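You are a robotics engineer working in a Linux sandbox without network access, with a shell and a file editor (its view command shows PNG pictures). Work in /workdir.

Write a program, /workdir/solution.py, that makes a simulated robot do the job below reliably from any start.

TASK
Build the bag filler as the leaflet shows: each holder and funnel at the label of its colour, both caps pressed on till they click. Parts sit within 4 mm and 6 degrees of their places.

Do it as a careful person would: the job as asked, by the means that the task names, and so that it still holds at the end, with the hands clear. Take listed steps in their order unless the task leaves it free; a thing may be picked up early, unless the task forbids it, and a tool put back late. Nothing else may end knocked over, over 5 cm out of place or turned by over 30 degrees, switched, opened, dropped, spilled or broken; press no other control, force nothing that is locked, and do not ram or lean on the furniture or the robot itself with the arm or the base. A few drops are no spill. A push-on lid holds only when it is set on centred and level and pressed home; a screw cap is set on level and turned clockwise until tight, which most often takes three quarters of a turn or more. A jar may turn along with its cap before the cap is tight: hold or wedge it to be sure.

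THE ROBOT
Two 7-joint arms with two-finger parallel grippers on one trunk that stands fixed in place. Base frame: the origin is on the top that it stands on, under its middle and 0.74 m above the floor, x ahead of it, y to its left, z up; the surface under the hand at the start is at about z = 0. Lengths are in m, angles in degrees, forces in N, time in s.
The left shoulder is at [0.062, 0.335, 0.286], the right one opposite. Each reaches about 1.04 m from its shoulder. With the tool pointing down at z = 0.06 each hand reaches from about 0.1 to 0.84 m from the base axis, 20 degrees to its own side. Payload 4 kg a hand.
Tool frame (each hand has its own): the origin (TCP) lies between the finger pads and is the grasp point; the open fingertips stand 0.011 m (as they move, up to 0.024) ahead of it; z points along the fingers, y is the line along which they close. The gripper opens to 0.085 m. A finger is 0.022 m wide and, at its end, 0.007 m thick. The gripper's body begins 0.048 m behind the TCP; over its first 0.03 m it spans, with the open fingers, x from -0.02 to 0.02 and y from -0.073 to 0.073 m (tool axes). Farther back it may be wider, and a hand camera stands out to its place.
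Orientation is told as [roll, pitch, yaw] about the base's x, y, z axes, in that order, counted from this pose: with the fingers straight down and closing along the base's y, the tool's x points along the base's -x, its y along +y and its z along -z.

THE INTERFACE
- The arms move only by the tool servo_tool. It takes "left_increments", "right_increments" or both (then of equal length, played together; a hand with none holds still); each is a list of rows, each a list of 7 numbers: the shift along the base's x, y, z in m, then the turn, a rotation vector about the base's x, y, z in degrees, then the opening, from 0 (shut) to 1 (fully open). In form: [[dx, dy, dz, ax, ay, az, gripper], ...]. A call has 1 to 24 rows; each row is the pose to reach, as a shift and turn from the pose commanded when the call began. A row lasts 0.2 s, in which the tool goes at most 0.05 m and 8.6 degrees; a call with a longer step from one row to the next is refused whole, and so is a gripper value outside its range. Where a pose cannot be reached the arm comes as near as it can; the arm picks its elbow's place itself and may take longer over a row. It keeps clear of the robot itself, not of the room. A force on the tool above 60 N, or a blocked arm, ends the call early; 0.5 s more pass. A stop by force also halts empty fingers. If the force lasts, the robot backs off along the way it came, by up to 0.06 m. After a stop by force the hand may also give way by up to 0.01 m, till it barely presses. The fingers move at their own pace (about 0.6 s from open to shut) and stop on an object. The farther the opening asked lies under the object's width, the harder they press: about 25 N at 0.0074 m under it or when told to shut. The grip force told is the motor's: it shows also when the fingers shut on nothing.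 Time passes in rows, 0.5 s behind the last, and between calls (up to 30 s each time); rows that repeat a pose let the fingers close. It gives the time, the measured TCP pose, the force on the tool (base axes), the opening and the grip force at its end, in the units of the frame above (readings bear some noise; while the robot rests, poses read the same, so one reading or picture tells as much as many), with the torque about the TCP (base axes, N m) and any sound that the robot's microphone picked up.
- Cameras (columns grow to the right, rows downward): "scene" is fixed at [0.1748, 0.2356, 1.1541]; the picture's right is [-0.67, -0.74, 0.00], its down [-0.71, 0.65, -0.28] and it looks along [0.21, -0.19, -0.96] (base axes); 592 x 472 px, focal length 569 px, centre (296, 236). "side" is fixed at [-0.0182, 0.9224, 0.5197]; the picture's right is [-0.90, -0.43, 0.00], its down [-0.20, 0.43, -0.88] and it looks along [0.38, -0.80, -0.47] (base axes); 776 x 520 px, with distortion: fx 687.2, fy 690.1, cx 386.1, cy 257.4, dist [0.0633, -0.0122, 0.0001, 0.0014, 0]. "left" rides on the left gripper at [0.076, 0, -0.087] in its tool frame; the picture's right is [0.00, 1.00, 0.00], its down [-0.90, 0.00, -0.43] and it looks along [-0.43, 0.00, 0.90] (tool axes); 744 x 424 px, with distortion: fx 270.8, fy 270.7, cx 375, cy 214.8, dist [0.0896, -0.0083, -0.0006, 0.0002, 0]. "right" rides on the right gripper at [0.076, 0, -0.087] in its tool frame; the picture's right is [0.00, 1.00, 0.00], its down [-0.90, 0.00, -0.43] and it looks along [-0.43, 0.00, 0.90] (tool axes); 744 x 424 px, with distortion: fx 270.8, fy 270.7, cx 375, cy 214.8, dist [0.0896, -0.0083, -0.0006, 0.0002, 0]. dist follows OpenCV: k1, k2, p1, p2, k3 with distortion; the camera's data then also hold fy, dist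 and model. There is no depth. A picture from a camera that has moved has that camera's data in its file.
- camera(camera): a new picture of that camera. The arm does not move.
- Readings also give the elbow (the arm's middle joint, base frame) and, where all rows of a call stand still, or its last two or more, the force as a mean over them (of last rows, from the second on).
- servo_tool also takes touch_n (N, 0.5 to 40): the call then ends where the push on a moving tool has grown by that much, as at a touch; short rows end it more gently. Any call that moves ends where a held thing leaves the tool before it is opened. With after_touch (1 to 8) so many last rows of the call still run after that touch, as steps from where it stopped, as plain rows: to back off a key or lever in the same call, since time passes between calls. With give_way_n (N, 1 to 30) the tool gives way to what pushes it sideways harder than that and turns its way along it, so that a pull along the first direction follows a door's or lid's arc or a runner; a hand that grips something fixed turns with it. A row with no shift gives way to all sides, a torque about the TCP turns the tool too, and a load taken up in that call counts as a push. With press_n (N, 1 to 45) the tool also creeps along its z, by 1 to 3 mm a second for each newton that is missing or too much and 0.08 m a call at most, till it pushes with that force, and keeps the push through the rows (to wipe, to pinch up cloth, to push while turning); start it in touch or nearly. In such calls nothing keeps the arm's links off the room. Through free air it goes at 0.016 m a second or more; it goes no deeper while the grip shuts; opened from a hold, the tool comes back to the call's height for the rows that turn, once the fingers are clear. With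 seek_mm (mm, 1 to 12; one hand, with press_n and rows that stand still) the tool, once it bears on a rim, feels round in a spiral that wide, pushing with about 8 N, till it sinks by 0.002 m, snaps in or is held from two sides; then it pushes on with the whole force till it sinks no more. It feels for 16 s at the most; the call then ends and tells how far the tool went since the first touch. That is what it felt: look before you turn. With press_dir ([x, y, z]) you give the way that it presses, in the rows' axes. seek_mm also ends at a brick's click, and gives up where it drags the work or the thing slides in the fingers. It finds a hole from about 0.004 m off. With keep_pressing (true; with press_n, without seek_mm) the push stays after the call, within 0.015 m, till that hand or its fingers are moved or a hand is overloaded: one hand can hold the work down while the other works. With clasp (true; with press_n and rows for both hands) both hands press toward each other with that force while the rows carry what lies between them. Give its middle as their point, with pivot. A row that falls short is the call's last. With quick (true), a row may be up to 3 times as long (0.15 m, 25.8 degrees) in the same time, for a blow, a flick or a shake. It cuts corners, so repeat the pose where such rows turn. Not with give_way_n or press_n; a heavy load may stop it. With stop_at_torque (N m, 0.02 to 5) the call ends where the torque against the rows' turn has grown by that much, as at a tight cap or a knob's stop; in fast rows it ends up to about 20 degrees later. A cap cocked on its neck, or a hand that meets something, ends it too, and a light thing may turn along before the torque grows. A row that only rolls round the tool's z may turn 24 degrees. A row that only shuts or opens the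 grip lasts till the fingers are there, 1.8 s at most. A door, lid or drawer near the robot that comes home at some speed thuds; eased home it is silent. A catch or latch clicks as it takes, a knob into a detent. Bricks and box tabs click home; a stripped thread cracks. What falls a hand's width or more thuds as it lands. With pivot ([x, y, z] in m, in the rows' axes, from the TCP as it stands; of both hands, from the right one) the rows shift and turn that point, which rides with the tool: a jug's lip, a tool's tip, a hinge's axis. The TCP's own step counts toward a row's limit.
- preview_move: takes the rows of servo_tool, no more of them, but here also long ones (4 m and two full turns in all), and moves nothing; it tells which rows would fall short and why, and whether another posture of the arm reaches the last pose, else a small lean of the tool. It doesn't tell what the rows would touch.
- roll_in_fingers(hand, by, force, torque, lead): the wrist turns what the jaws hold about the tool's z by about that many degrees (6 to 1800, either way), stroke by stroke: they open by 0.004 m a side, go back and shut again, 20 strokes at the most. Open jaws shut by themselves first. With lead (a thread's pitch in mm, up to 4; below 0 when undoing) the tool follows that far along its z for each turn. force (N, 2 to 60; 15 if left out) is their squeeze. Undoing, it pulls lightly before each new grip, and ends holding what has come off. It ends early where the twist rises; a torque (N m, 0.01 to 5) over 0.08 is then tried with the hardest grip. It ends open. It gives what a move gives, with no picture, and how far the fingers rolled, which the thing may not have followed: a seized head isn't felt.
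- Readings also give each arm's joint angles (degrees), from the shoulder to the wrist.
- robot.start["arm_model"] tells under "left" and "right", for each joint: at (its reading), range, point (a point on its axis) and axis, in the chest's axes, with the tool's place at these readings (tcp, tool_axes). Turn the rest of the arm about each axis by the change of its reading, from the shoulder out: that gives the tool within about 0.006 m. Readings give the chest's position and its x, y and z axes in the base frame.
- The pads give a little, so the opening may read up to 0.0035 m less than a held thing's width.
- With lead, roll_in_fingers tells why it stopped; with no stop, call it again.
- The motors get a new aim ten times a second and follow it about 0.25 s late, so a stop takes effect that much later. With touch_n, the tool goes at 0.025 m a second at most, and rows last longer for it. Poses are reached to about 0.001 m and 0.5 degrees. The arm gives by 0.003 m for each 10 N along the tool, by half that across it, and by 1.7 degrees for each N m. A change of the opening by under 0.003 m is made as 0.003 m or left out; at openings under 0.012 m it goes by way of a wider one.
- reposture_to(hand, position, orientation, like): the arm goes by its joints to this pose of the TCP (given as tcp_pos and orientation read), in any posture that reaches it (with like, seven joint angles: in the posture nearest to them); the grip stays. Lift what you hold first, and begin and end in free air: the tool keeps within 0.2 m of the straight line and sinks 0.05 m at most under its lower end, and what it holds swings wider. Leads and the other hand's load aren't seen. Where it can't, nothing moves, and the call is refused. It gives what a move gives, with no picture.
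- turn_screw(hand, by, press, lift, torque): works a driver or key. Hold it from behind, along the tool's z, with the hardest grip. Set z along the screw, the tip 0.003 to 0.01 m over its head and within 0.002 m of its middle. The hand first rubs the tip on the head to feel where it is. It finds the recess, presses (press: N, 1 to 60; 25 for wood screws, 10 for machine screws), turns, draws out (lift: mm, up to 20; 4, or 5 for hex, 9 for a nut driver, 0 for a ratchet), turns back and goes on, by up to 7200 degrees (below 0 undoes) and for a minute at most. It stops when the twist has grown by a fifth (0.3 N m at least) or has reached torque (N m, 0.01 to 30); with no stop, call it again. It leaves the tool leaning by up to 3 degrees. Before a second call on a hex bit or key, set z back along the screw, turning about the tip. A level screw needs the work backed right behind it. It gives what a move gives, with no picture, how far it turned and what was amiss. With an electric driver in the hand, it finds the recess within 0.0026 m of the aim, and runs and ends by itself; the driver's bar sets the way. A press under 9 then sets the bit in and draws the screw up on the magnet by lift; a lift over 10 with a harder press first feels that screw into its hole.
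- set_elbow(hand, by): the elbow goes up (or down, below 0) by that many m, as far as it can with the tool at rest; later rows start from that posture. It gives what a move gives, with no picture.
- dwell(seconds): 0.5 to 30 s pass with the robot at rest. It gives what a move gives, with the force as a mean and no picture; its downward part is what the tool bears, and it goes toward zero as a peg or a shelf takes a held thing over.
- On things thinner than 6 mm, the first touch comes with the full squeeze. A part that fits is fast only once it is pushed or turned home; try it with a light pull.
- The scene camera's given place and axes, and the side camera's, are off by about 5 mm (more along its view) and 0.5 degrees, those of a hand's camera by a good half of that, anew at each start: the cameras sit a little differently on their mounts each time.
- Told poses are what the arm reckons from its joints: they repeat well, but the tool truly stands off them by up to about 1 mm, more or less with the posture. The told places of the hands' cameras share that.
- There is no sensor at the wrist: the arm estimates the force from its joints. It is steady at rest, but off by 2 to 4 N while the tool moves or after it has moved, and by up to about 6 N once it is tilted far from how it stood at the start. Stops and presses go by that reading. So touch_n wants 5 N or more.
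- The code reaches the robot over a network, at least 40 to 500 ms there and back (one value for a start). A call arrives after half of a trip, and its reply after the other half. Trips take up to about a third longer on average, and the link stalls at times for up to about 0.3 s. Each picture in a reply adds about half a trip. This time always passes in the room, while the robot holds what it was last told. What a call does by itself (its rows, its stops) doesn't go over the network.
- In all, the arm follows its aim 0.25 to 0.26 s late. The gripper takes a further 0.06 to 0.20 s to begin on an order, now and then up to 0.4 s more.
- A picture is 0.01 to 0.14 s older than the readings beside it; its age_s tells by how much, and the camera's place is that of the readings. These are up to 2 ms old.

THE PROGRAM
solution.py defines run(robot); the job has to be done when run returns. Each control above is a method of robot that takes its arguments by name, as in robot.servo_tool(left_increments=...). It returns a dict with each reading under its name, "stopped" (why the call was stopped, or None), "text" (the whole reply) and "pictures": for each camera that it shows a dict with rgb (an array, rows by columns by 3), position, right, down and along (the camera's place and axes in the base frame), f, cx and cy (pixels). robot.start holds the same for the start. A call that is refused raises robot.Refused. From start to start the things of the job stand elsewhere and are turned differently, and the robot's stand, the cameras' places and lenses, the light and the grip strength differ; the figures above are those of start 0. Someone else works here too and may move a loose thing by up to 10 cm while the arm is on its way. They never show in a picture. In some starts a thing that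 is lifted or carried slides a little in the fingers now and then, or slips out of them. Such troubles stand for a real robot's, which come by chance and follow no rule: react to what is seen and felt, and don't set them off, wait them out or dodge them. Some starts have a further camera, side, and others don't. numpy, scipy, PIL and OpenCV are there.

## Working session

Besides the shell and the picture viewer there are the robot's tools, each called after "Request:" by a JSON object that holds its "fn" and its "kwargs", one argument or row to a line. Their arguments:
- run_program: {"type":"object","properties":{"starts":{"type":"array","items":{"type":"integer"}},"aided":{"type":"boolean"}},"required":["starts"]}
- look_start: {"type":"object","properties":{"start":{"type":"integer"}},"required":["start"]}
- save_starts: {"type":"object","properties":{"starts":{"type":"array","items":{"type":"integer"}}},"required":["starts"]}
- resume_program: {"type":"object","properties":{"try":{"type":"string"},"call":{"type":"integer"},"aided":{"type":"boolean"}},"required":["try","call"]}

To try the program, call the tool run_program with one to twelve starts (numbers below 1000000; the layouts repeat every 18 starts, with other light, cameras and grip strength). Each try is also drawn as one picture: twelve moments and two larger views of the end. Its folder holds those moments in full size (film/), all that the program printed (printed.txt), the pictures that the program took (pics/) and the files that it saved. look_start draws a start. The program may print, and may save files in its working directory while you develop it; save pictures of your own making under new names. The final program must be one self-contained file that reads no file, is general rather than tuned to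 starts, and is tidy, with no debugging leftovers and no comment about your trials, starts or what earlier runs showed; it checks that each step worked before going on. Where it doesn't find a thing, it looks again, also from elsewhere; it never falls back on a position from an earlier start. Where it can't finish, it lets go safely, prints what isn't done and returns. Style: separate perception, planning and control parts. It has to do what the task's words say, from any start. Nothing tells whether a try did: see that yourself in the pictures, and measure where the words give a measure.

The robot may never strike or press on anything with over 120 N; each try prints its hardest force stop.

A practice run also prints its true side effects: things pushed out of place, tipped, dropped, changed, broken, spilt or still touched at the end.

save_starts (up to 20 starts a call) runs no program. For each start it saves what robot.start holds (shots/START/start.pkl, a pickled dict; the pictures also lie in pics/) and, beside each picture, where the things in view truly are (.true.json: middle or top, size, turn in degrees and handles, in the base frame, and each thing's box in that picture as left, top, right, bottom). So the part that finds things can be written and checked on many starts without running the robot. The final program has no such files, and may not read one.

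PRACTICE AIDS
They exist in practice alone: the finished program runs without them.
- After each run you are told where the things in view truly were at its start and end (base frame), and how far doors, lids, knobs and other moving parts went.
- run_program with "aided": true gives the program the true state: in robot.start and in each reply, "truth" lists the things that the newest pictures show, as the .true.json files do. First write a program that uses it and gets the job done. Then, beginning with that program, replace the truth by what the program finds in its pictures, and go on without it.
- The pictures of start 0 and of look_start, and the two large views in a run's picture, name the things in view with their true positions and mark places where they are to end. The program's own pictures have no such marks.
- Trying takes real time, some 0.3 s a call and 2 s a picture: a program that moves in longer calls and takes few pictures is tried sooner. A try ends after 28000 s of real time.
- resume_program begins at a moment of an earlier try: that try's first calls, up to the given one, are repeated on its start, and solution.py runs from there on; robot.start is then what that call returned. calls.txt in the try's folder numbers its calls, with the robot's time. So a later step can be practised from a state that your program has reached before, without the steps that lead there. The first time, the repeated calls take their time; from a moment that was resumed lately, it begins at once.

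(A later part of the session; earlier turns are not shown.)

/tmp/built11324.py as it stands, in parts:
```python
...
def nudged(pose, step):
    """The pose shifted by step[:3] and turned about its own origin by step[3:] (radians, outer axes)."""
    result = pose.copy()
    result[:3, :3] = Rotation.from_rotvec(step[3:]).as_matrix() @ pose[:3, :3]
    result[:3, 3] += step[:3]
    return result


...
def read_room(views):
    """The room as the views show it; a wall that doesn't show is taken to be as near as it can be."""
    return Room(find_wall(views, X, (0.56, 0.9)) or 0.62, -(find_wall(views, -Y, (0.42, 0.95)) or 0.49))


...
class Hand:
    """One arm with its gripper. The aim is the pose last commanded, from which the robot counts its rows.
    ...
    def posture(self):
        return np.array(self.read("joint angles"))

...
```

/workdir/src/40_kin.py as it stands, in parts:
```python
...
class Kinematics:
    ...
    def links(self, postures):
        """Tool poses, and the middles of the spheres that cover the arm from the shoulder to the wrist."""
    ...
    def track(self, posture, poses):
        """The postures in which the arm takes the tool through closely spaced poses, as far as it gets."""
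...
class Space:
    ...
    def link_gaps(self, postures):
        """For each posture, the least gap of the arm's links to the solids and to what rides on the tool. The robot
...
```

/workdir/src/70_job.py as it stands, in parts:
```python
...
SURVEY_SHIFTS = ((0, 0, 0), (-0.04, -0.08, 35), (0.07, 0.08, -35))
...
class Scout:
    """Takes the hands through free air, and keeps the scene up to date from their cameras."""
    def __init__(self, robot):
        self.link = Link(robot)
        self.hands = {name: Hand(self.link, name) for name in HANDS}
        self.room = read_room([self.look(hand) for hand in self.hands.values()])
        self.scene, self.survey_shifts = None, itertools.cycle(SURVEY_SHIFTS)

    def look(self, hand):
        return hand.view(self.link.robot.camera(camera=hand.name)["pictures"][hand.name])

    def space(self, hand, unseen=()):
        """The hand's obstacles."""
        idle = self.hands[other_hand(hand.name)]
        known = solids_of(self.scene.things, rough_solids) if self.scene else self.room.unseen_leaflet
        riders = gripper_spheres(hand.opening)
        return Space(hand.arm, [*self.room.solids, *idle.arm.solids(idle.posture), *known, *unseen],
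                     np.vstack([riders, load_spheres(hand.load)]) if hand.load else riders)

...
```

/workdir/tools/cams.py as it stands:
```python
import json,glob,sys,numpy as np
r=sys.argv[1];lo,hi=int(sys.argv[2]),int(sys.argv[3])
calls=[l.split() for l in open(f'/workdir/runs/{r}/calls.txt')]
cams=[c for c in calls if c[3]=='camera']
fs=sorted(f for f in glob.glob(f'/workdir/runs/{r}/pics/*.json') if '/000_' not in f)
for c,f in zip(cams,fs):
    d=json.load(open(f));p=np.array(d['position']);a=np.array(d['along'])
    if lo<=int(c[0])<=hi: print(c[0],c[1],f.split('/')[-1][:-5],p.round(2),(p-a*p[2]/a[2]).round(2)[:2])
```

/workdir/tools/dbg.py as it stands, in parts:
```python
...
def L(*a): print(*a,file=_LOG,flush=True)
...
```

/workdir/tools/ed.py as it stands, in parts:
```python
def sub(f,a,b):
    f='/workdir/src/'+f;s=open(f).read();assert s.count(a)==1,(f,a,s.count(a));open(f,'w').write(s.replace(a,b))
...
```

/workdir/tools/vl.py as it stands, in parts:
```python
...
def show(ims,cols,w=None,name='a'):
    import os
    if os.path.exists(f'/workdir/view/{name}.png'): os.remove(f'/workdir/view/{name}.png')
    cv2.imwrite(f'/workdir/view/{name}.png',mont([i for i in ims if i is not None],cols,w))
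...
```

```bash
cd /workdir && export OMP_NUM_THREADS=1 && python3 tools/cams.py 025_start49 203 330 | sed 's/  */ /g'
```

```text
203 515.7 241_right [ 0.49 -0.55 0.19] [ 0.35 -0.47]
209 525.5 248_right [ 0.51 -0.55 0.22] [ 0.35 -0.46]
216 547.0 255_right [ 0.2 -0.36 0.22] [ 0.16 -0.38]
219 553.0 259_right [ 0.17 -0.39 0.17] [ 0.14 -0.4 ]
228 577.5 268_right [0.36 0.09 0.22] [0.37 0.16]
230 580.5 271_right [0.36 0.08 0.19] [0.37 0.15]
238 611.9 280_right [0.36 0.03 0.23] [0.37 0.11]
249 643.7 291_left [0.3 0.09 0.19] [0.43 0.12]
251 648.7 294_left [0.38 0.04 0.19] [0.35 0.17]
253 653.7 296_left [0.43 0.12 0.19] [0.3 0.1]
255 658.5 298_left [0.36 0.18 0.19] [0.37 0.04]
258 671.0 301_left [0.44 0.1 0.23] [0.33 0.11]
261 677.0 304_left [0.44 0.1 0.16] [0.36 0.11]
266 684.6 310_left [0.44 0.11 0.2 ] [0.34 0.11]
268 687.7 312_left [0.44 0.1 0.17] [0.36 0.11]
274 698.7 318_left [0.44 0.1 0.23] [0.33 0.11]
276 704.7 320_left [0.24 0.02 0.33] [0.34 0.24]
280 713.6 324_left [0.39 0.1 0.33] [0.15 0.12]
292 742.5 337_right [0.39 0.1 0.33] [0.15 0.13]
294 748.1 339_right [0.26 0.21 0.33] [ 0.32 -0.02]
302 771.3 348_left [0.43 0.46 0.29] [0.3 0.46]
305 777.6 351_left [0.43 0.46 0.22] [0.33 0.47]
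314 797.5 361_left [0.42 0.03 0.27] [0.42 0.15]
316 800.6 363_left [0.42 0.03 0.24] [0.42 0.14]
322 813.2 369_left [0.42 0.03 0.29] [0.42 0.17]
327 824.9 374_left [0.44 0.54 0.29] [0.3 0.54]
330 830.9 377_left [0.44 0.54 0.22] [0.33 0.54]
```

```bash
cd /workdir/tools && export OMP_NUM_THREADS=1 && python3 - <<'EOF'
from vl import *
ims=[cv2.imread(f'/workdir/runs/025_start49/pics/{n}.png')[40:360,150:600] for n in ('259_right','268_right','271_right','280_right','291_left','294_left')]
show(ims,3)
EOF
sed -n 228,249p ../runs/025_start49/calls.txt | tr '\n' ';'
```

```text
228 577.5 s camera;229 580.2 s servo_tool;230 580.5 s camera;231 583.1 s servo_tool;232 586.8 s servo_tool;233 604.2 s servo_tool;234 605.5 s servo_tool;235 607.6 s servo_tool;236 609.7 s servo_tool;237 611.5 s servo_tool;238 611.9 s camera;239 618.0 s servo_tool;240 620.8 s reposture_to;241 622.5 s servo_tool;242 625.0 s reposture_to;243 627.1 s servo_tool;244 629.4 s reposture_to;245 635.3 s servo_tool;246 639.4 s servo_tool;247 641.5 s reposture_to;248 643.3 s servo_tool;249 643.7 s camera;
```

View /workdir/view/a.png

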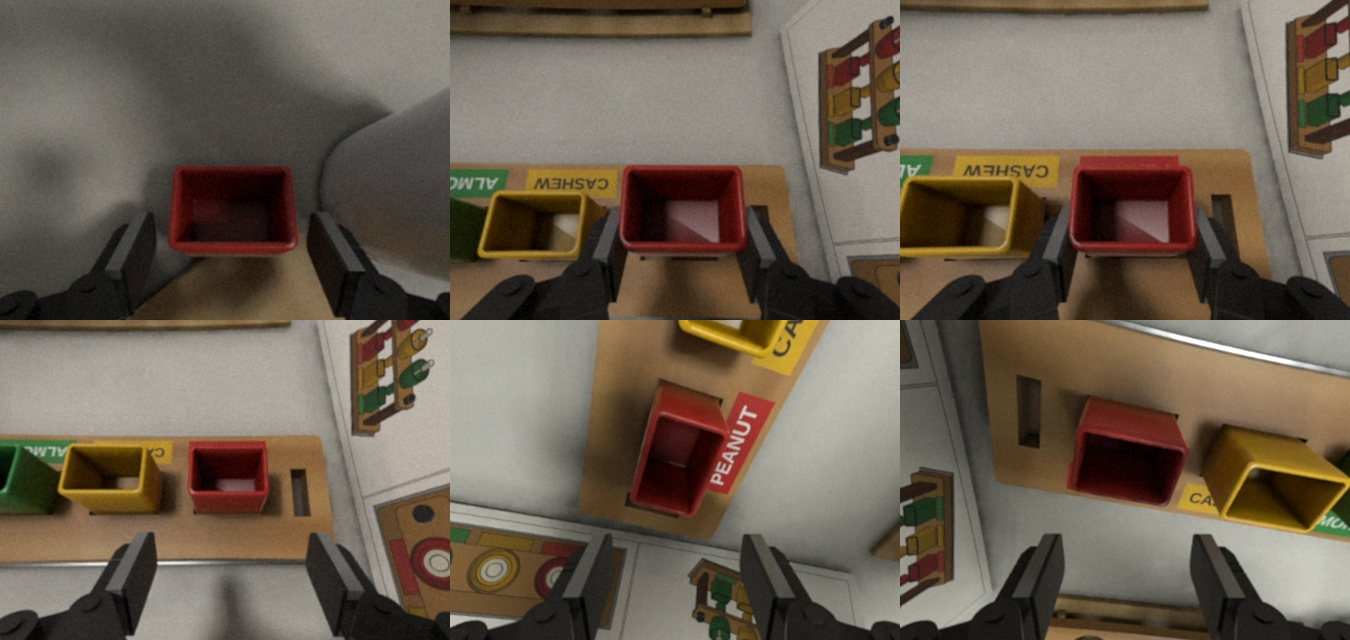

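```bash
cd /workdir && export OMP_NUM_THREADS=1 && python3 - <<'EOF'
import sys
sys.path.insert(0,'/workdir/tools')
from ed import *
sub('70_job.py','''        self.room = read_room([self.look(hand) for hand in self.hands.values()])
        self.scene, self.survey_shifts = None, itertools.cycle(SURVEY_SHIFTS)
''','''        self.scene, self.survey_shifts = None, itertools.cycle(SURVEY_SHIFTS)
        self.room = read_room([self.look(hand) for hand in self.hands.values()])
''')
EOF
sed -i 's/E\[:18\]/E[:20]/' tools/vl.py && cat >> tools/dbg.py <<'EOF'

_hc=Hand._call
def _hc2(s,control,goal,**a):
    q0=s.posture;t0=s.told_aim
    try: return _hc(s,control,goal,**a)
    finally:
        sc=_S.get('scout')
        if sc is not None and sc.scene:
            g=sc.space(s).link_gaps(s.posture)[0]
            if g<0.008: L('TIGHT link gap %.0f'%(g*1e3),s.name,s.posture.tolist(),'from',q0.tolist())
        if control=='servo_tool' and 'touch_n' not in a and 'press_n' not in a:
            rows=a[s.name+'_increments'];run_=s.arm.track(q0,[nudged(t0,np.r_[r[:3],np.radians(r[3:6])]) for r in rows])
            if len(run_)==len(rows):
                d=np.abs(s.arm.links(run_[-1])[1]-s.arm.links(s.posture)[1]).max()
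                if d>0.03: L('SWUNG %.0f mm'%(d*1e3),s.name,s.posture.tolist(),'pred',run_[-1].round().tolist(),'from',q0.tolist())
Hand._call=_hc2
_sci3=Scout.__init__
def _sci4(s,robot): _sci3(s,robot);_S['scout']=s
Scout.__init__=_sci4
EOF
tools/build.sh
```

```text
2836 solution.py
```

Request:
{"fn": "run_program", "kwargs": {
  "starts": [52,53,54,55,56,65],
  "aided": true
}}

```text
start 52: the program ran to its end; ended at 1785 s after 771 calls; force stops 0; side effects: none; picture: runs/032_start52/film.png
truly, at the start (base frame, m): filler base middle [0.357, 0.148, 0.013], turned -121.0 degrees; upright middle [0.402, 0.579, 0.078], turned -91.0 degrees; upright middle [0.401, 0.504, 0.078], turned -91.0 degrees; funnel deck middle [0.329, 0.4, 0.021], turned -1.0 degrees; red bag holder middle [0.258, -0.274, 0.034], turned -92.0 degrees; red funnel middle [0.357, -0.208, 0.05], turned 89.0 degrees; stopper middle [0.182, -0.321, 0.047], turned 63.0 degrees; yellow bag holder middle [0.247, -0.082, 0.034], turned -93.0 degrees; yellow funnel middle [0.437, -0.303, 0.05], turned 58.0 degrees; stopper middle [0.28, -0.188, 0.047], turned -135.0 degrees; green bag holder middle [0.208, -0.152, 0.034], turned 83.0 degrees; green funnel middle [0.426, -0.102, 0.05], turned -88.0 degrees; stopper middle [0.36, -0.11, 0.047], turned 34.0 degrees; locking cap middle [0.259, 0.614, 0.018], turned 76.0 degrees; locking cap middle [0.325, 0.462, 0.018], turned -167.0 degrees; filler leaflet middle [0.62, 0.15, 0.133], turned -90.0 degrees
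truly, at the end (base frame, m): filler base middle [0.357, 0.148, 0.013], turned -121.0 degrees; upright middle [0.286, 0.029, 0.076], turned -121.0 degrees; upright middle [0.428, 0.266, 0.076], turned -121.0 degrees; funnel deck middle [0.358, 0.147, 0.129], turned -121.0 degrees; red bag holder middle [0.399, 0.216, 0.044], turned -121.0 degrees; red funnel middle [0.399, 0.215, 0.132], turned 133.0 degrees; stopper middle [0.398, 0.215, 0.16], turned -131.0 degrees; yellow bag holder middle [0.357, 0.147, 0.044], turned 59.0 degrees; yellow funnel middle [0.358, 0.147, 0.132], turned 113.0 degrees; stopper middle [0.358, 0.147, 0.16], turned -103.0 degrees; green bag holder middle [0.316, 0.079, 0.044], turned 59.0 degrees; green funnel middle [0.317, 0.079, 0.132], turned -60.0 degrees; stopper middle [0.317, 0.08, 0.16], turned 37.0 degrees; locking cap middle [0.286, 0.029, 0.144], turned -18.0 degrees; locking cap middle [0.428, 0.265, 0.145], turned 146.0 degrees; filler frame board middle [0.33, 0.485, 0.011], turned -91.0 degrees
Setback: the right arm found no way.
Setback: the right arm found no way.
Setback: something near the holder seems to have been moved.
Setback: the holder has slipped out of the left hand.
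Setback: the holder has slipped out of the left hand.
Setback: the upright has slipped out of the left hand.
The bag filler is built.
calls 771 views 171 cpu 553 real 1701 MB 353

start 53: the program ran to its end; ended at 2298 s after 985 calls; force stops 0; side effects: none; picture: runs/032_start53/film.png
truly, at the start (base frame, m): filler base middle [0.387, 0.106, 0.013], turned -69.0 degrees; upright middle [0.42, 0.525, 0.078], turned -90.0 degrees; upright middle [0.42, 0.45, 0.078], turned -90.0 degrees; funnel deck middle [0.35, 0.345, 0.021], turned 0.0 degrees; red bag holder middle [0.21, -0.308, 0.034], turned -30.0 degrees; red funnel middle [0.55, -0.25, 0.023], turned 129.0 degrees; stopper middle [0.287, -0.232, 0.047], turned -85.0 degrees; yellow bag holder middle [0.203, -0.146, 0.034], turned -67.0 degrees; yellow funnel middle [0.502, -0.35, 0.05], turned -38.0 degrees; stopper middle [0.383, -0.297, 0.047], turned -109.0 degrees; green bag holder middle [0.24, -0.23, 0.034], turned -90.0 degrees; green funnel middle [0.466, -0.124, 0.05], turned 8.0 degrees; stopper middle [0.328, -0.379, 0.039], turned -112.0 degrees; locking cap middle [0.436, 0.562, 0.018], turned 133.0 degrees; locking cap middle [0.416, 0.491, 0.018], turned -148.0 degrees; filler leaflet middle [0.62, 0.1, 0.133], turned -90.0 degrees
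truly, at the end (base frame, m): filler base middle [0.387, 0.106, 0.013], turned -69.0 degrees; upright middle [0.437, -0.022, 0.076], turned 111.0 degrees; upright middle [0.337, 0.235, 0.076], turned -69.0 degrees; funnel deck middle [0.388, 0.107, 0.129], turned -69.0 degrees; red bag holder middle [0.359, 0.18, 0.044], turned -69.0 degrees; red funnel middle [0.359, 0.18, 0.132], turned -158.0 degrees; stopper middle [0.417, 0.031, 0.16], turned -53.0 degrees; yellow bag holder middle [0.387, 0.106, 0.044], turned -69.0 degrees; yellow funnel middle [0.388, 0.106, 0.132], turned 11.0 degrees; stopper middle [0.388, 0.107, 0.16], turned -86.0 degrees; green bag holder middle [0.416, 0.031, 0.044], turned -69.0 degrees; green funnel middle [0.417, 0.031, 0.132], turned 22.0 degrees; stopper middle [0.36, 0.18, 0.16], turned 44.0 degrees; locking cap middle [0.437, -0.022, 0.144], turned 35.0 degrees; locking cap middle [0.337, 0.235, 0.144], turned 101.0 degrees; funnel board middle [0.35, -0.23, 0.012], turned -90.0 degrees
Setback: the upright has slipped out of the left hand.
Setback: the upright has slipped out of the left hand.
Setback: the funnel has slipped out of the right hand.
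The bag filler is built.
calls 985 views 206 cpu 1054 real 2385 MB 356

start 54: the program ran to its end; ended at 1451 s after 642 calls; force stops 0; side effects: none; picture: runs/032_start54/film.png
truly, at the start (base frame, m): filler base middle [0.311, 0.022, 0.013], turned -154.0 degrees; upright middle [0.429, 0.523, 0.078], turned -87.0 degrees; upright middle [0.433, 0.448, 0.078], turned -87.0 degrees; funnel deck middle [0.369, 0.339, 0.021], turned 3.0 degrees; red bag holder middle [0.178, -0.361, 0.032], turned 162.0 degrees; red funnel middle [0.445, -0.28, 0.05], turned -90.0 degrees; stopper middle [0.371, -0.22, 0.047], turned 149.0 degrees; yellow bag holder middle [0.268, -0.153, 0.034], turned 94.0 degrees; yellow funnel middle [0.474, -0.411, 0.05], turned -32.0 degrees; stopper middle [0.377, -0.401, 0.047], turned 105.0 degrees; green bag holder middle [0.177, -0.281, 0.032], turned -143.0 degrees; green funnel middle [0.46, -0.147, 0.05], turned -177.0 degrees; stopper middle [0.292, -0.382, 0.047], turned 25.0 degrees; locking cap middle [0.181, 0.417, 0.01], turned -152.0 degrees; locking cap middle [0.325, 0.446, 0.018], turned 8.0 degrees; filler leaflet middle [0.62, 0.05, 0.133], turned -90.0 degrees
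truly, at the end (base frame, m): filler base middle [0.311, 0.022, 0.013], turned -154.0 degrees; upright middle [0.187, -0.038, 0.076], turned -154.0 degrees; upright middle [0.436, 0.081, 0.076], turned -154.0 degrees; funnel deck middle [0.312, 0.022, 0.129], turned 26.0 degrees; red bag holder middle [0.384, 0.057, 0.044], turned 26.0 degrees; red funnel middle [0.384, 0.057, 0.132], turned -43.0 degrees; stopper middle [0.24, -0.013, 0.16], turned 144.0 degrees; yellow bag holder middle [0.312, 0.023, 0.044], turned 26.0 degrees; yellow funnel middle [0.312, 0.023, 0.132], turned 38.0 degrees; stopper middle [0.384, 0.057, 0.16], turned 177.0 degrees; green bag holder middle [0.24, -0.012, 0.044], turned -154.0 degrees; green funnel middle [0.24, -0.013, 0.132], turned 166.0 degrees; stopper middle [0.312, 0.024, 0.16], turned 100.0 degrees; locking cap middle [0.187, -0.038, 0.144], turned 136.0 degrees; locking cap middle [0.436, 0.082, 0.145], turned -53.0 degrees; funnel board middle [0.35, -0.28, 0.012], turned -90.0 degrees
Setback: the right arm found no way.
Setback: the right arm found no way.
The bag filler is built.
calls 642 views 129 cpu 219 real 1056 MB 362

start 55: the program ran to its end; ended at 1188 s after 523 calls; force stops 0; side effects: none; picture: runs/032_start55/film.png
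truly, at the start (base frame, m): filler base middle [0.284, 0.156, 0.013], turned 34.0 degrees; upright middle [0.385, 0.581, 0.078], turned -83.0 degrees; upright middle [0.393, 0.506, 0.078], turned -83.0 degrees; funnel deck middle [0.336, 0.394, 0.021], turned 7.0 degrees; red bag holder middle [0.193, -0.261, 0.034], turned -113.0 degrees; red funnel middle [0.432, -0.172, 0.05], turned -90.0 degrees; stopper middle [0.415, -0.237, 0.047], turned -36.0 degrees; yellow bag holder middle [0.264, -0.046, 0.034], turned 25.0 degrees; yellow funnel middle [0.321, -0.305, 0.05], turned 42.0 degrees; stopper middle [0.491, -0.322, 0.039], turned -127.0 degrees; green bag holder middle [0.218, -0.157, 0.034], turned -47.0 degrees; green funnel middle [0.439, -0.044, 0.05], turned 126.0 degrees; stopper middle [0.497, -0.122, 0.047], turned -148.0 degrees; locking cap middle [0.224, 0.598, 0.018], turned -47.0 degrees; locking cap middle [0.191, 0.516, 0.018], turned 112.0 degrees; funnel board middle [0.337, -0.172, 0.012], turned -90.0 degrees
truly, at the end (base frame, m): filler base middle [0.284, 0.156, 0.013], turned 34.0 degrees; upright middle [0.17, 0.079, 0.076], turned -146.0 degrees; upright middle [0.399, 0.233, 0.076], turned -146.0 degrees; funnel deck middle [0.285, 0.156, 0.129], turned 34.0 degrees; red bag holder middle [0.218, 0.111, 0.044], turned 34.0 degrees; red funnel middle [0.22, 0.111, 0.132], turned -101.0 degrees; stopper middle [0.219, 0.111, 0.16], turned 15.0 degrees; yellow bag holder middle [0.285, 0.157, 0.044], turned 34.0 degrees; yellow funnel middle [0.285, 0.157, 0.132], turned 105.0 degrees; stopper middle [0.351, 0.201, 0.16], turned -58.0 degrees; green bag holder middle [0.35, 0.201, 0.044], turned 34.0 degrees; green funnel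 middle [0.352, 0.201, 0.132], turned 143.0 degrees; stopper middle [0.285, 0.157, 0.16], turned -111.0 degrees; locking cap middle [0.171, 0.079, 0.144], turned -177.0 degrees; locking cap middle [0.399, 0.233, 0.144], turned 43.0 degrees; filler frame board middle [0.326, 0.479, 0.011], turned -83.0 degrees
The bag filler is built.
calls 523 views 126 cpu 275 real 1048 MB 352

start 56: the program ran to its end; ended at 1856 s after 868 calls; force stops 0; side effects: none; picture: runs/032_start56/film.png
truly, at the start (base frame, m): filler base middle [0.309, 0.108, 0.013], turned -95.0 degrees; upright middle [0.37, 0.525, 0.078], turned -90.0 degrees; upright middle [0.37, 0.45, 0.078], turned -90.0 degrees; funnel deck middle [0.3, 0.345, 0.021], turned 0.0 degrees; red bag holder middle [0.227, -0.323, 0.034], turned 171.0 degrees; red funnel middle [0.395, -0.23, 0.05], turned -90.0 degrees; stopper middle [0.231, -0.108, 0.047], turned -157.0 degrees; yellow bag holder middle [0.153, -0.125, 0.034], turned -45.0 degrees; yellow funnel middle [0.42, -0.347, 0.05], turned 96.0 degrees; stopper middle [0.529, -0.209, 0.013], turned 126.0 degrees; green bag holder middle [0.172, -0.247, 0.034], turned -161.0 degrees; green funnel middle [0.395, -0.142, 0.05], turned -90.0 degrees; stopper middle [0.308, -0.305, 0.047], turned 157.0 degrees; locking cap middle [0.189, 0.576, 0.013], turned 84.0 degrees; locking cap middle [0.32, 0.491, 0.018], turned 97.0 degrees; funnel board middle [0.3, -0.23, 0.012], turned -90.0 degrees
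truly, at the end (base frame, m): filler base middle [0.309, 0.108, 0.013], turned -95.0 degrees; upright middle [0.297, -0.03, 0.076], turned -95.0 degrees; upright middle [0.321, 0.245, 0.076], turned -95.0 degrees; funnel deck middle [0.309, 0.107, 0.129], turned -95.0 degrees; red bag holder middle [0.316, 0.187, 0.044], turned -95.0 degrees; red funnel middle [0.317, 0.187, 0.132], turned -36.0 degrees; stopper middle [0.316, 0.187, 0.16], turned 153.0 degrees; yellow bag holder middle [0.309, 0.107, 0.044], turned -95.0 degrees; yellow funnel middle [0.31, 0.108, 0.132], turned 152.0 degrees; stopper middle [0.31, 0.108, 0.16], turned 110.0 degrees; green bag holder middle [0.302, 0.028, 0.044], turned 85.0 degrees; green funnel middle [0.303, 0.029, 0.132], turned -64.0 degrees; stopper middle [0.303, 0.028, 0.16], turned -148.0 degrees; locking cap middle [0.297, -0.03, 0.145], turned -56.0 degrees; locking cap middle [0.32, 0.245, 0.145], turned 51.0 degrees; filler frame board middle [0.3, 0.43, 0.011], turned -90.0 degrees
Setback: the left arm found no way.
Setback: the left arm found no way.
Setback: something near the deck seems to have been moved.
Setback: the right arm found no way back.
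Setback: the right arm found no way back.
Setback: the right arm found no way back.
Setback: the right arm found no way back.
The bag filler is built.
calls 868 views 172 cpu 331 real 1419 MB 362

start 65: the program ran to its end; ended at 1182 s after 472 calls; force stops 0; side effects: none; picture: runs/032_start65/film.png
truly, at the start (base frame, m): filler base middle [0.362, 0.049, 0.013], turned -93.0 degrees; upright middle [0.379, 0.496, 0.078], turned -83.0 degrees; upright middle [0.389, 0.422, 0.078], turned -83.0 degrees; funnel deck middle [0.333, 0.309, 0.021], turned 7.0 degrees; red bag holder middle [0.24, -0.368, 0.034], turned -90.0 degrees; red funnel middle [0.445, -0.28, 0.05], turned -90.0 degrees; stopper middle [0.378, -0.386, 0.047], turned -131.0 degrees; yellow bag holder middle [0.2, -0.166, 0.034], turned 35.0 degrees; yellow funnel middle [0.496, -0.372, 0.05], turned 3.0 degrees; stopper middle [0.124, -0.385, 0.013], turned -85.0 degrees; green bag holder middle [0.207, -0.287, 0.034], turned -5.0 degrees; green funnel middle [0.324, -0.244, 0.05], turned -41.0 degrees; stopper middle [0.292, -0.368, 0.047], turned 135.0 degrees; locking cap middle [0.31, 0.524, 0.018], turned 10.0 degrees; locking cap middle [0.224, 0.458, 0.018], turned -143.0 degrees; filler leaflet middle [0.62, 0.05, 0.133], turned -90.0 degrees
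truly, at the end (base frame, m): filler base middle [0.362, 0.049, 0.013], turned -93.0 degrees; upright middle [0.354, -0.086, 0.076], turned -93.0 degrees; upright middle [0.371, 0.186, 0.076], turned -93.0 degrees; funnel deck middle [0.405, 0.041, 0.098], turned -112.0 degrees; red bag holder middle [0.368, 0.128, 0.044], turned -94.0 degrees; red funnel middle [0.445, -0.28, 0.05], turned -90.0 degrees; stopper middle [0.378, -0.386, 0.047], turned -131.0 degrees; yellow bag holder middle [0.362, 0.049, 0.044], turned 87.0 degrees; yellow funnel middle [0.496, -0.372, 0.05], turned 3.0 degrees; stopper middle [0.124, -0.385, 0.013], turned -85.0 degrees; green bag holder middle [0.358, -0.031, 0.044], turned 87.0 degrees; green funnel middle [0.324, -0.244, 0.05], turned -41.0 degrees; stopper middle [0.292, -0.368, 0.047], turned 135.0 degrees; locking cap middle [0.31, 0.524, 0.018], turned 10.0 degrees; locking cap middle [0.224, 0.458, 0.018], turned -143.0 degrees; funnel board middle [0.35, -0.28, 0.012], turned -90.0 degrees
Setback: the deck has slipped out of the left hand.
Giving up: the upright is nowhere to be seen.
Not in place: green holder, second upright, deck, first cap, second cap, red funnel, yellow funnel, green funnel, stopper of the red funnel, stopper of the yellow funnel, stopper of the green funnel.
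calls 472 views 144 cpu 1497 real 2305 MB 604
```

```bash
cd /workdir; ls; ls runs | tail -20; wc -l src/*.py; diff -r /tmp/src_024 src
```

```text
__pycache__
pics
runs
shots
solution.py
src
start0
tools
view
025_start47
025_start48
025_start49
025_start50
025_start51
026_start47
026_start48
026_start49
026_start50
027_start47
028_start47
029_start47
030_start47
031_start47
032_start52
032_start53
032_start54
032_start55
032_start56
032_start65
   145 src/00_head.py
   106 src/10_shapes.py
    69 src/12_things.py
   169 src/20_view.py
   160 src/24_fit.py
   449 src/28_find.py
    39 src/30_room.py
   275 src/32_scene.py
   338 src/40_kin.py
   362 src/50_plan.py
   201 src/60_hand.py
   422 src/70_job.py
  2735 total
diff -r /tmp/src_024/40_kin.py src/40_kin.py
70c70
<     LINK_RADII = np.array([0.052, 0.052, 0.052, 0.055, 0.055, 0.05, 0.046, 0.045, 0.045, 0.045])
---
>     LINK_RADII = np.array([0.076, 0.052, 0.052, 0.052, 0.055, 0.055, 0.05, 0.046, 0.045, 0.045, 0.045])
105c105
<         spheres = [shoulder + share * (elbow - shoulder) for share in (0.25, 0.5, 0.75)]
---
>         spheres = [shoulder + share * (elbow - shoulder) for share in (0, 0.25, 0.5, 0.75)]
165c165,166
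<         balls = [*zip(middles[0], self.LINK_RADII + 0.015), *zip(carry(tools[0], hand[:, :3]), hand[:, 3] + 0.02)]
---
>         radii = self.LINK_RADII[0], *self.LINK_RADII[1:] + 0.015
>         balls = [*zip(middles[0], radii), *zip(carry(tools[0], hand[:, :3]), hand[:, 3] + 0.02)]
172c173
<     LINK_GAP, LEAST_LINK_GAP = 0.022, 0.006
---
>     LINK_GAP, LEAST_LINK_GAP = 0.022, 0.013
178c179,185
<         return (distance_to(self.solids, self.arm.links(postures)[1]) - self.arm.LINK_RADII).min(1)
---
>         """For each posture, the least gap of the arm's links to the solids and to what rides on the tool. The robot
>         would keep its hand off its shoulder by itself, but by a swing of the elbow that takes no heed of the room."""
>         tools, middles = self.arm.links(postures)
>         gaps = distance_to(self.solids, middles)
>         to_riders = np.linalg.norm(spheres_at(tools, self.riders)[:, None] - middles[:, :4, None], axis=3)
>         gaps[:, :4] = np.minimum(gaps[:, :4], (to_riders - self.riders[:, 3]).min(2))
>         return (gaps - self.arm.LINK_RADII).min(1)
181,187c188,190
<         """For each posture, the gap of each sphere that rides on the tool, also to the arm's own shoulder."""
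<         tools, middles = self.arm.links(postures)
<         points = spheres_at(tools, self.riders)
<         gaps = distance_to([*self.solids, self.arm.column], points, 0.08)
<         for sphere in range(3):
<             gaps = np.minimum(gaps, np.linalg.norm(points - middles[:, sphere, None], axis=2) - 0.06)
<         return gaps - self.riders[:, 3]
---
>         """For each posture, the gap of each sphere that rides on the tool."""
>         points = spheres_at(self.arm.chain(postures)[0], self.riders)
>         return distance_to([*self.solids, self.arm.column], points, 0.08) - self.riders[:, 3]
227c230
<             if len(run) == len(line) and self.lead_on(run[-1:], onward, self.LINK_GAP * 0.7)[0] \
---
>             if len(run) == len(line) and self.lead_on(run[-1:], onward, self.LINK_GAP * 0.8)[0] \
312c315
<         floor = np.minimum(self.link_gaps(planned) - 0.004, 2 * self.LEAST_LINK_GAP)
---
>         floor = np.minimum(self.link_gaps(planned) - 0.004, self.LEAST_LINK_GAP)
diff -r /tmp/src_024/70_job.py src/70_job.py
22d21
<         self.room = read_room([hand.view(robot.start["pictures"][name]) for name, hand in self.hands.items()])
23a23
>         self.room = read_room([self.look(hand) for hand in self.hands.values()])
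```

```bash
cd /workdir; for s in 52 54 56; do echo == $s; grep -n -E "no way|TIGHT|SWUNG|leant" runs/032_start$s/log.txt | cut -c1-220 | head -30; cat runs/032_start$s/printed.txt | tail -15 | cut -c1-200; done
```

```text
== 52
82:SETBACK the right arm found no way
88:SETBACK the right arm found no way
91:TIGHT link gap 5 right [-1.1, 45.3, -82.8, 123.0, 50.2, 64.1, -26.3] from [0.2, 46.3, -83.0, 124.1, 53.7, 62.6, -24.8]
93:TIGHT link gap 6 right [-17.6, 45.3, -87.3, 110.5, 20.5, 86.5, -44.9] from [-1.1, 45.3, -82.8, 123.0, 50.2, 64.1, -26.3]
205:SWUNG 167 mm left [60.7, 33.3, -8.1, 101.7, 6.3, 45.2, 32.1] pred [34.0, 25.0, -13.0, 119.0, 9.0, 38.0, 68.0] from [69.2, 38.3, -5.4, 90.4, 4.3, 51.5, 20.7]
368:SWUNG 148 mm left [-35.4, 21.6, -4.0, 105.8, -3.3, 53.0, 35.5] pred [-25.0, 8.0, -14.0, 114.0, -11.0, 58.0, 26.0] from [-37.2, 24.4, -1.2, 102.8, 0.6, 53.0, 36.5]
Setback: the right arm found no way.
Setback: the right arm found no way.
Setback: something near the holder seems to have been moved.
Setback: the holder has slipped out of the left hand.
Setback: the holder has slipped out of the left hand.
Setback: the upright has slipped out of the left hand.
The bag filler is built.
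calls 771 views 171 cpu 553 real 1701 MB 353
== 54
164:SETBACK the right arm found no way
170:SETBACK the right arm found no way
502:SWUNG 62 mm left [14.3, 51.6, -93.1, 92.1, 53.7, 100.9, 13.2] pred [17.0, 61.0, -105.0, 92.0, 61.0, 112.0, 5.0] from [21.9, 49.4, -96.2, 97.4, 49.1, 90.0, -57.0]
Setback: the right arm found no way.
Setback: the right arm found no way.
The bag filler is built.
calls 642 views 129 cpu 219 real 1056 MB 362
== 56
129:SETBACK the left arm found no way
169:SETBACK the left arm found no way
478:SWUNG 184 mm left [-11.4, 22.2, -77.4, 123.0, 26.2, 55.1, 14.0] pred [-81.0, -12.0, -119.0, 123.0, -14.0, 52.0, 65.0] from [-39.3, 17.9, -56.3, 139.6, 43.6, 34.9, -19.1]
748:SETBACK the right arm found no way back
749:SETBACK the right arm found no way back
750:SETBACK the right arm found no way back
751:SETBACK the right arm found no way back
838:SWUNG 39 mm right [130.9, -28.7, 100.3, 116.1, 49.4, 49.1, 71.9] pred [134.0, -23.0, 109.0, 116.0, 41.0, 43.0, 80.0] from [89.7, -18.6, 55.4, 131.7, 41.2, 51.0, 43.4]
Setback: the left arm found no way.
Setback: the left arm found no way.
Setback: something near the deck seems to have been moved.
Setback: the right arm found no way back.
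Setback: the right arm found no way back.
Setback: the right arm found no way back.
Setback: the right arm found no way back.
The bag filler is built.
calls 868 views 172 cpu 331 real 1419 MB 362
```

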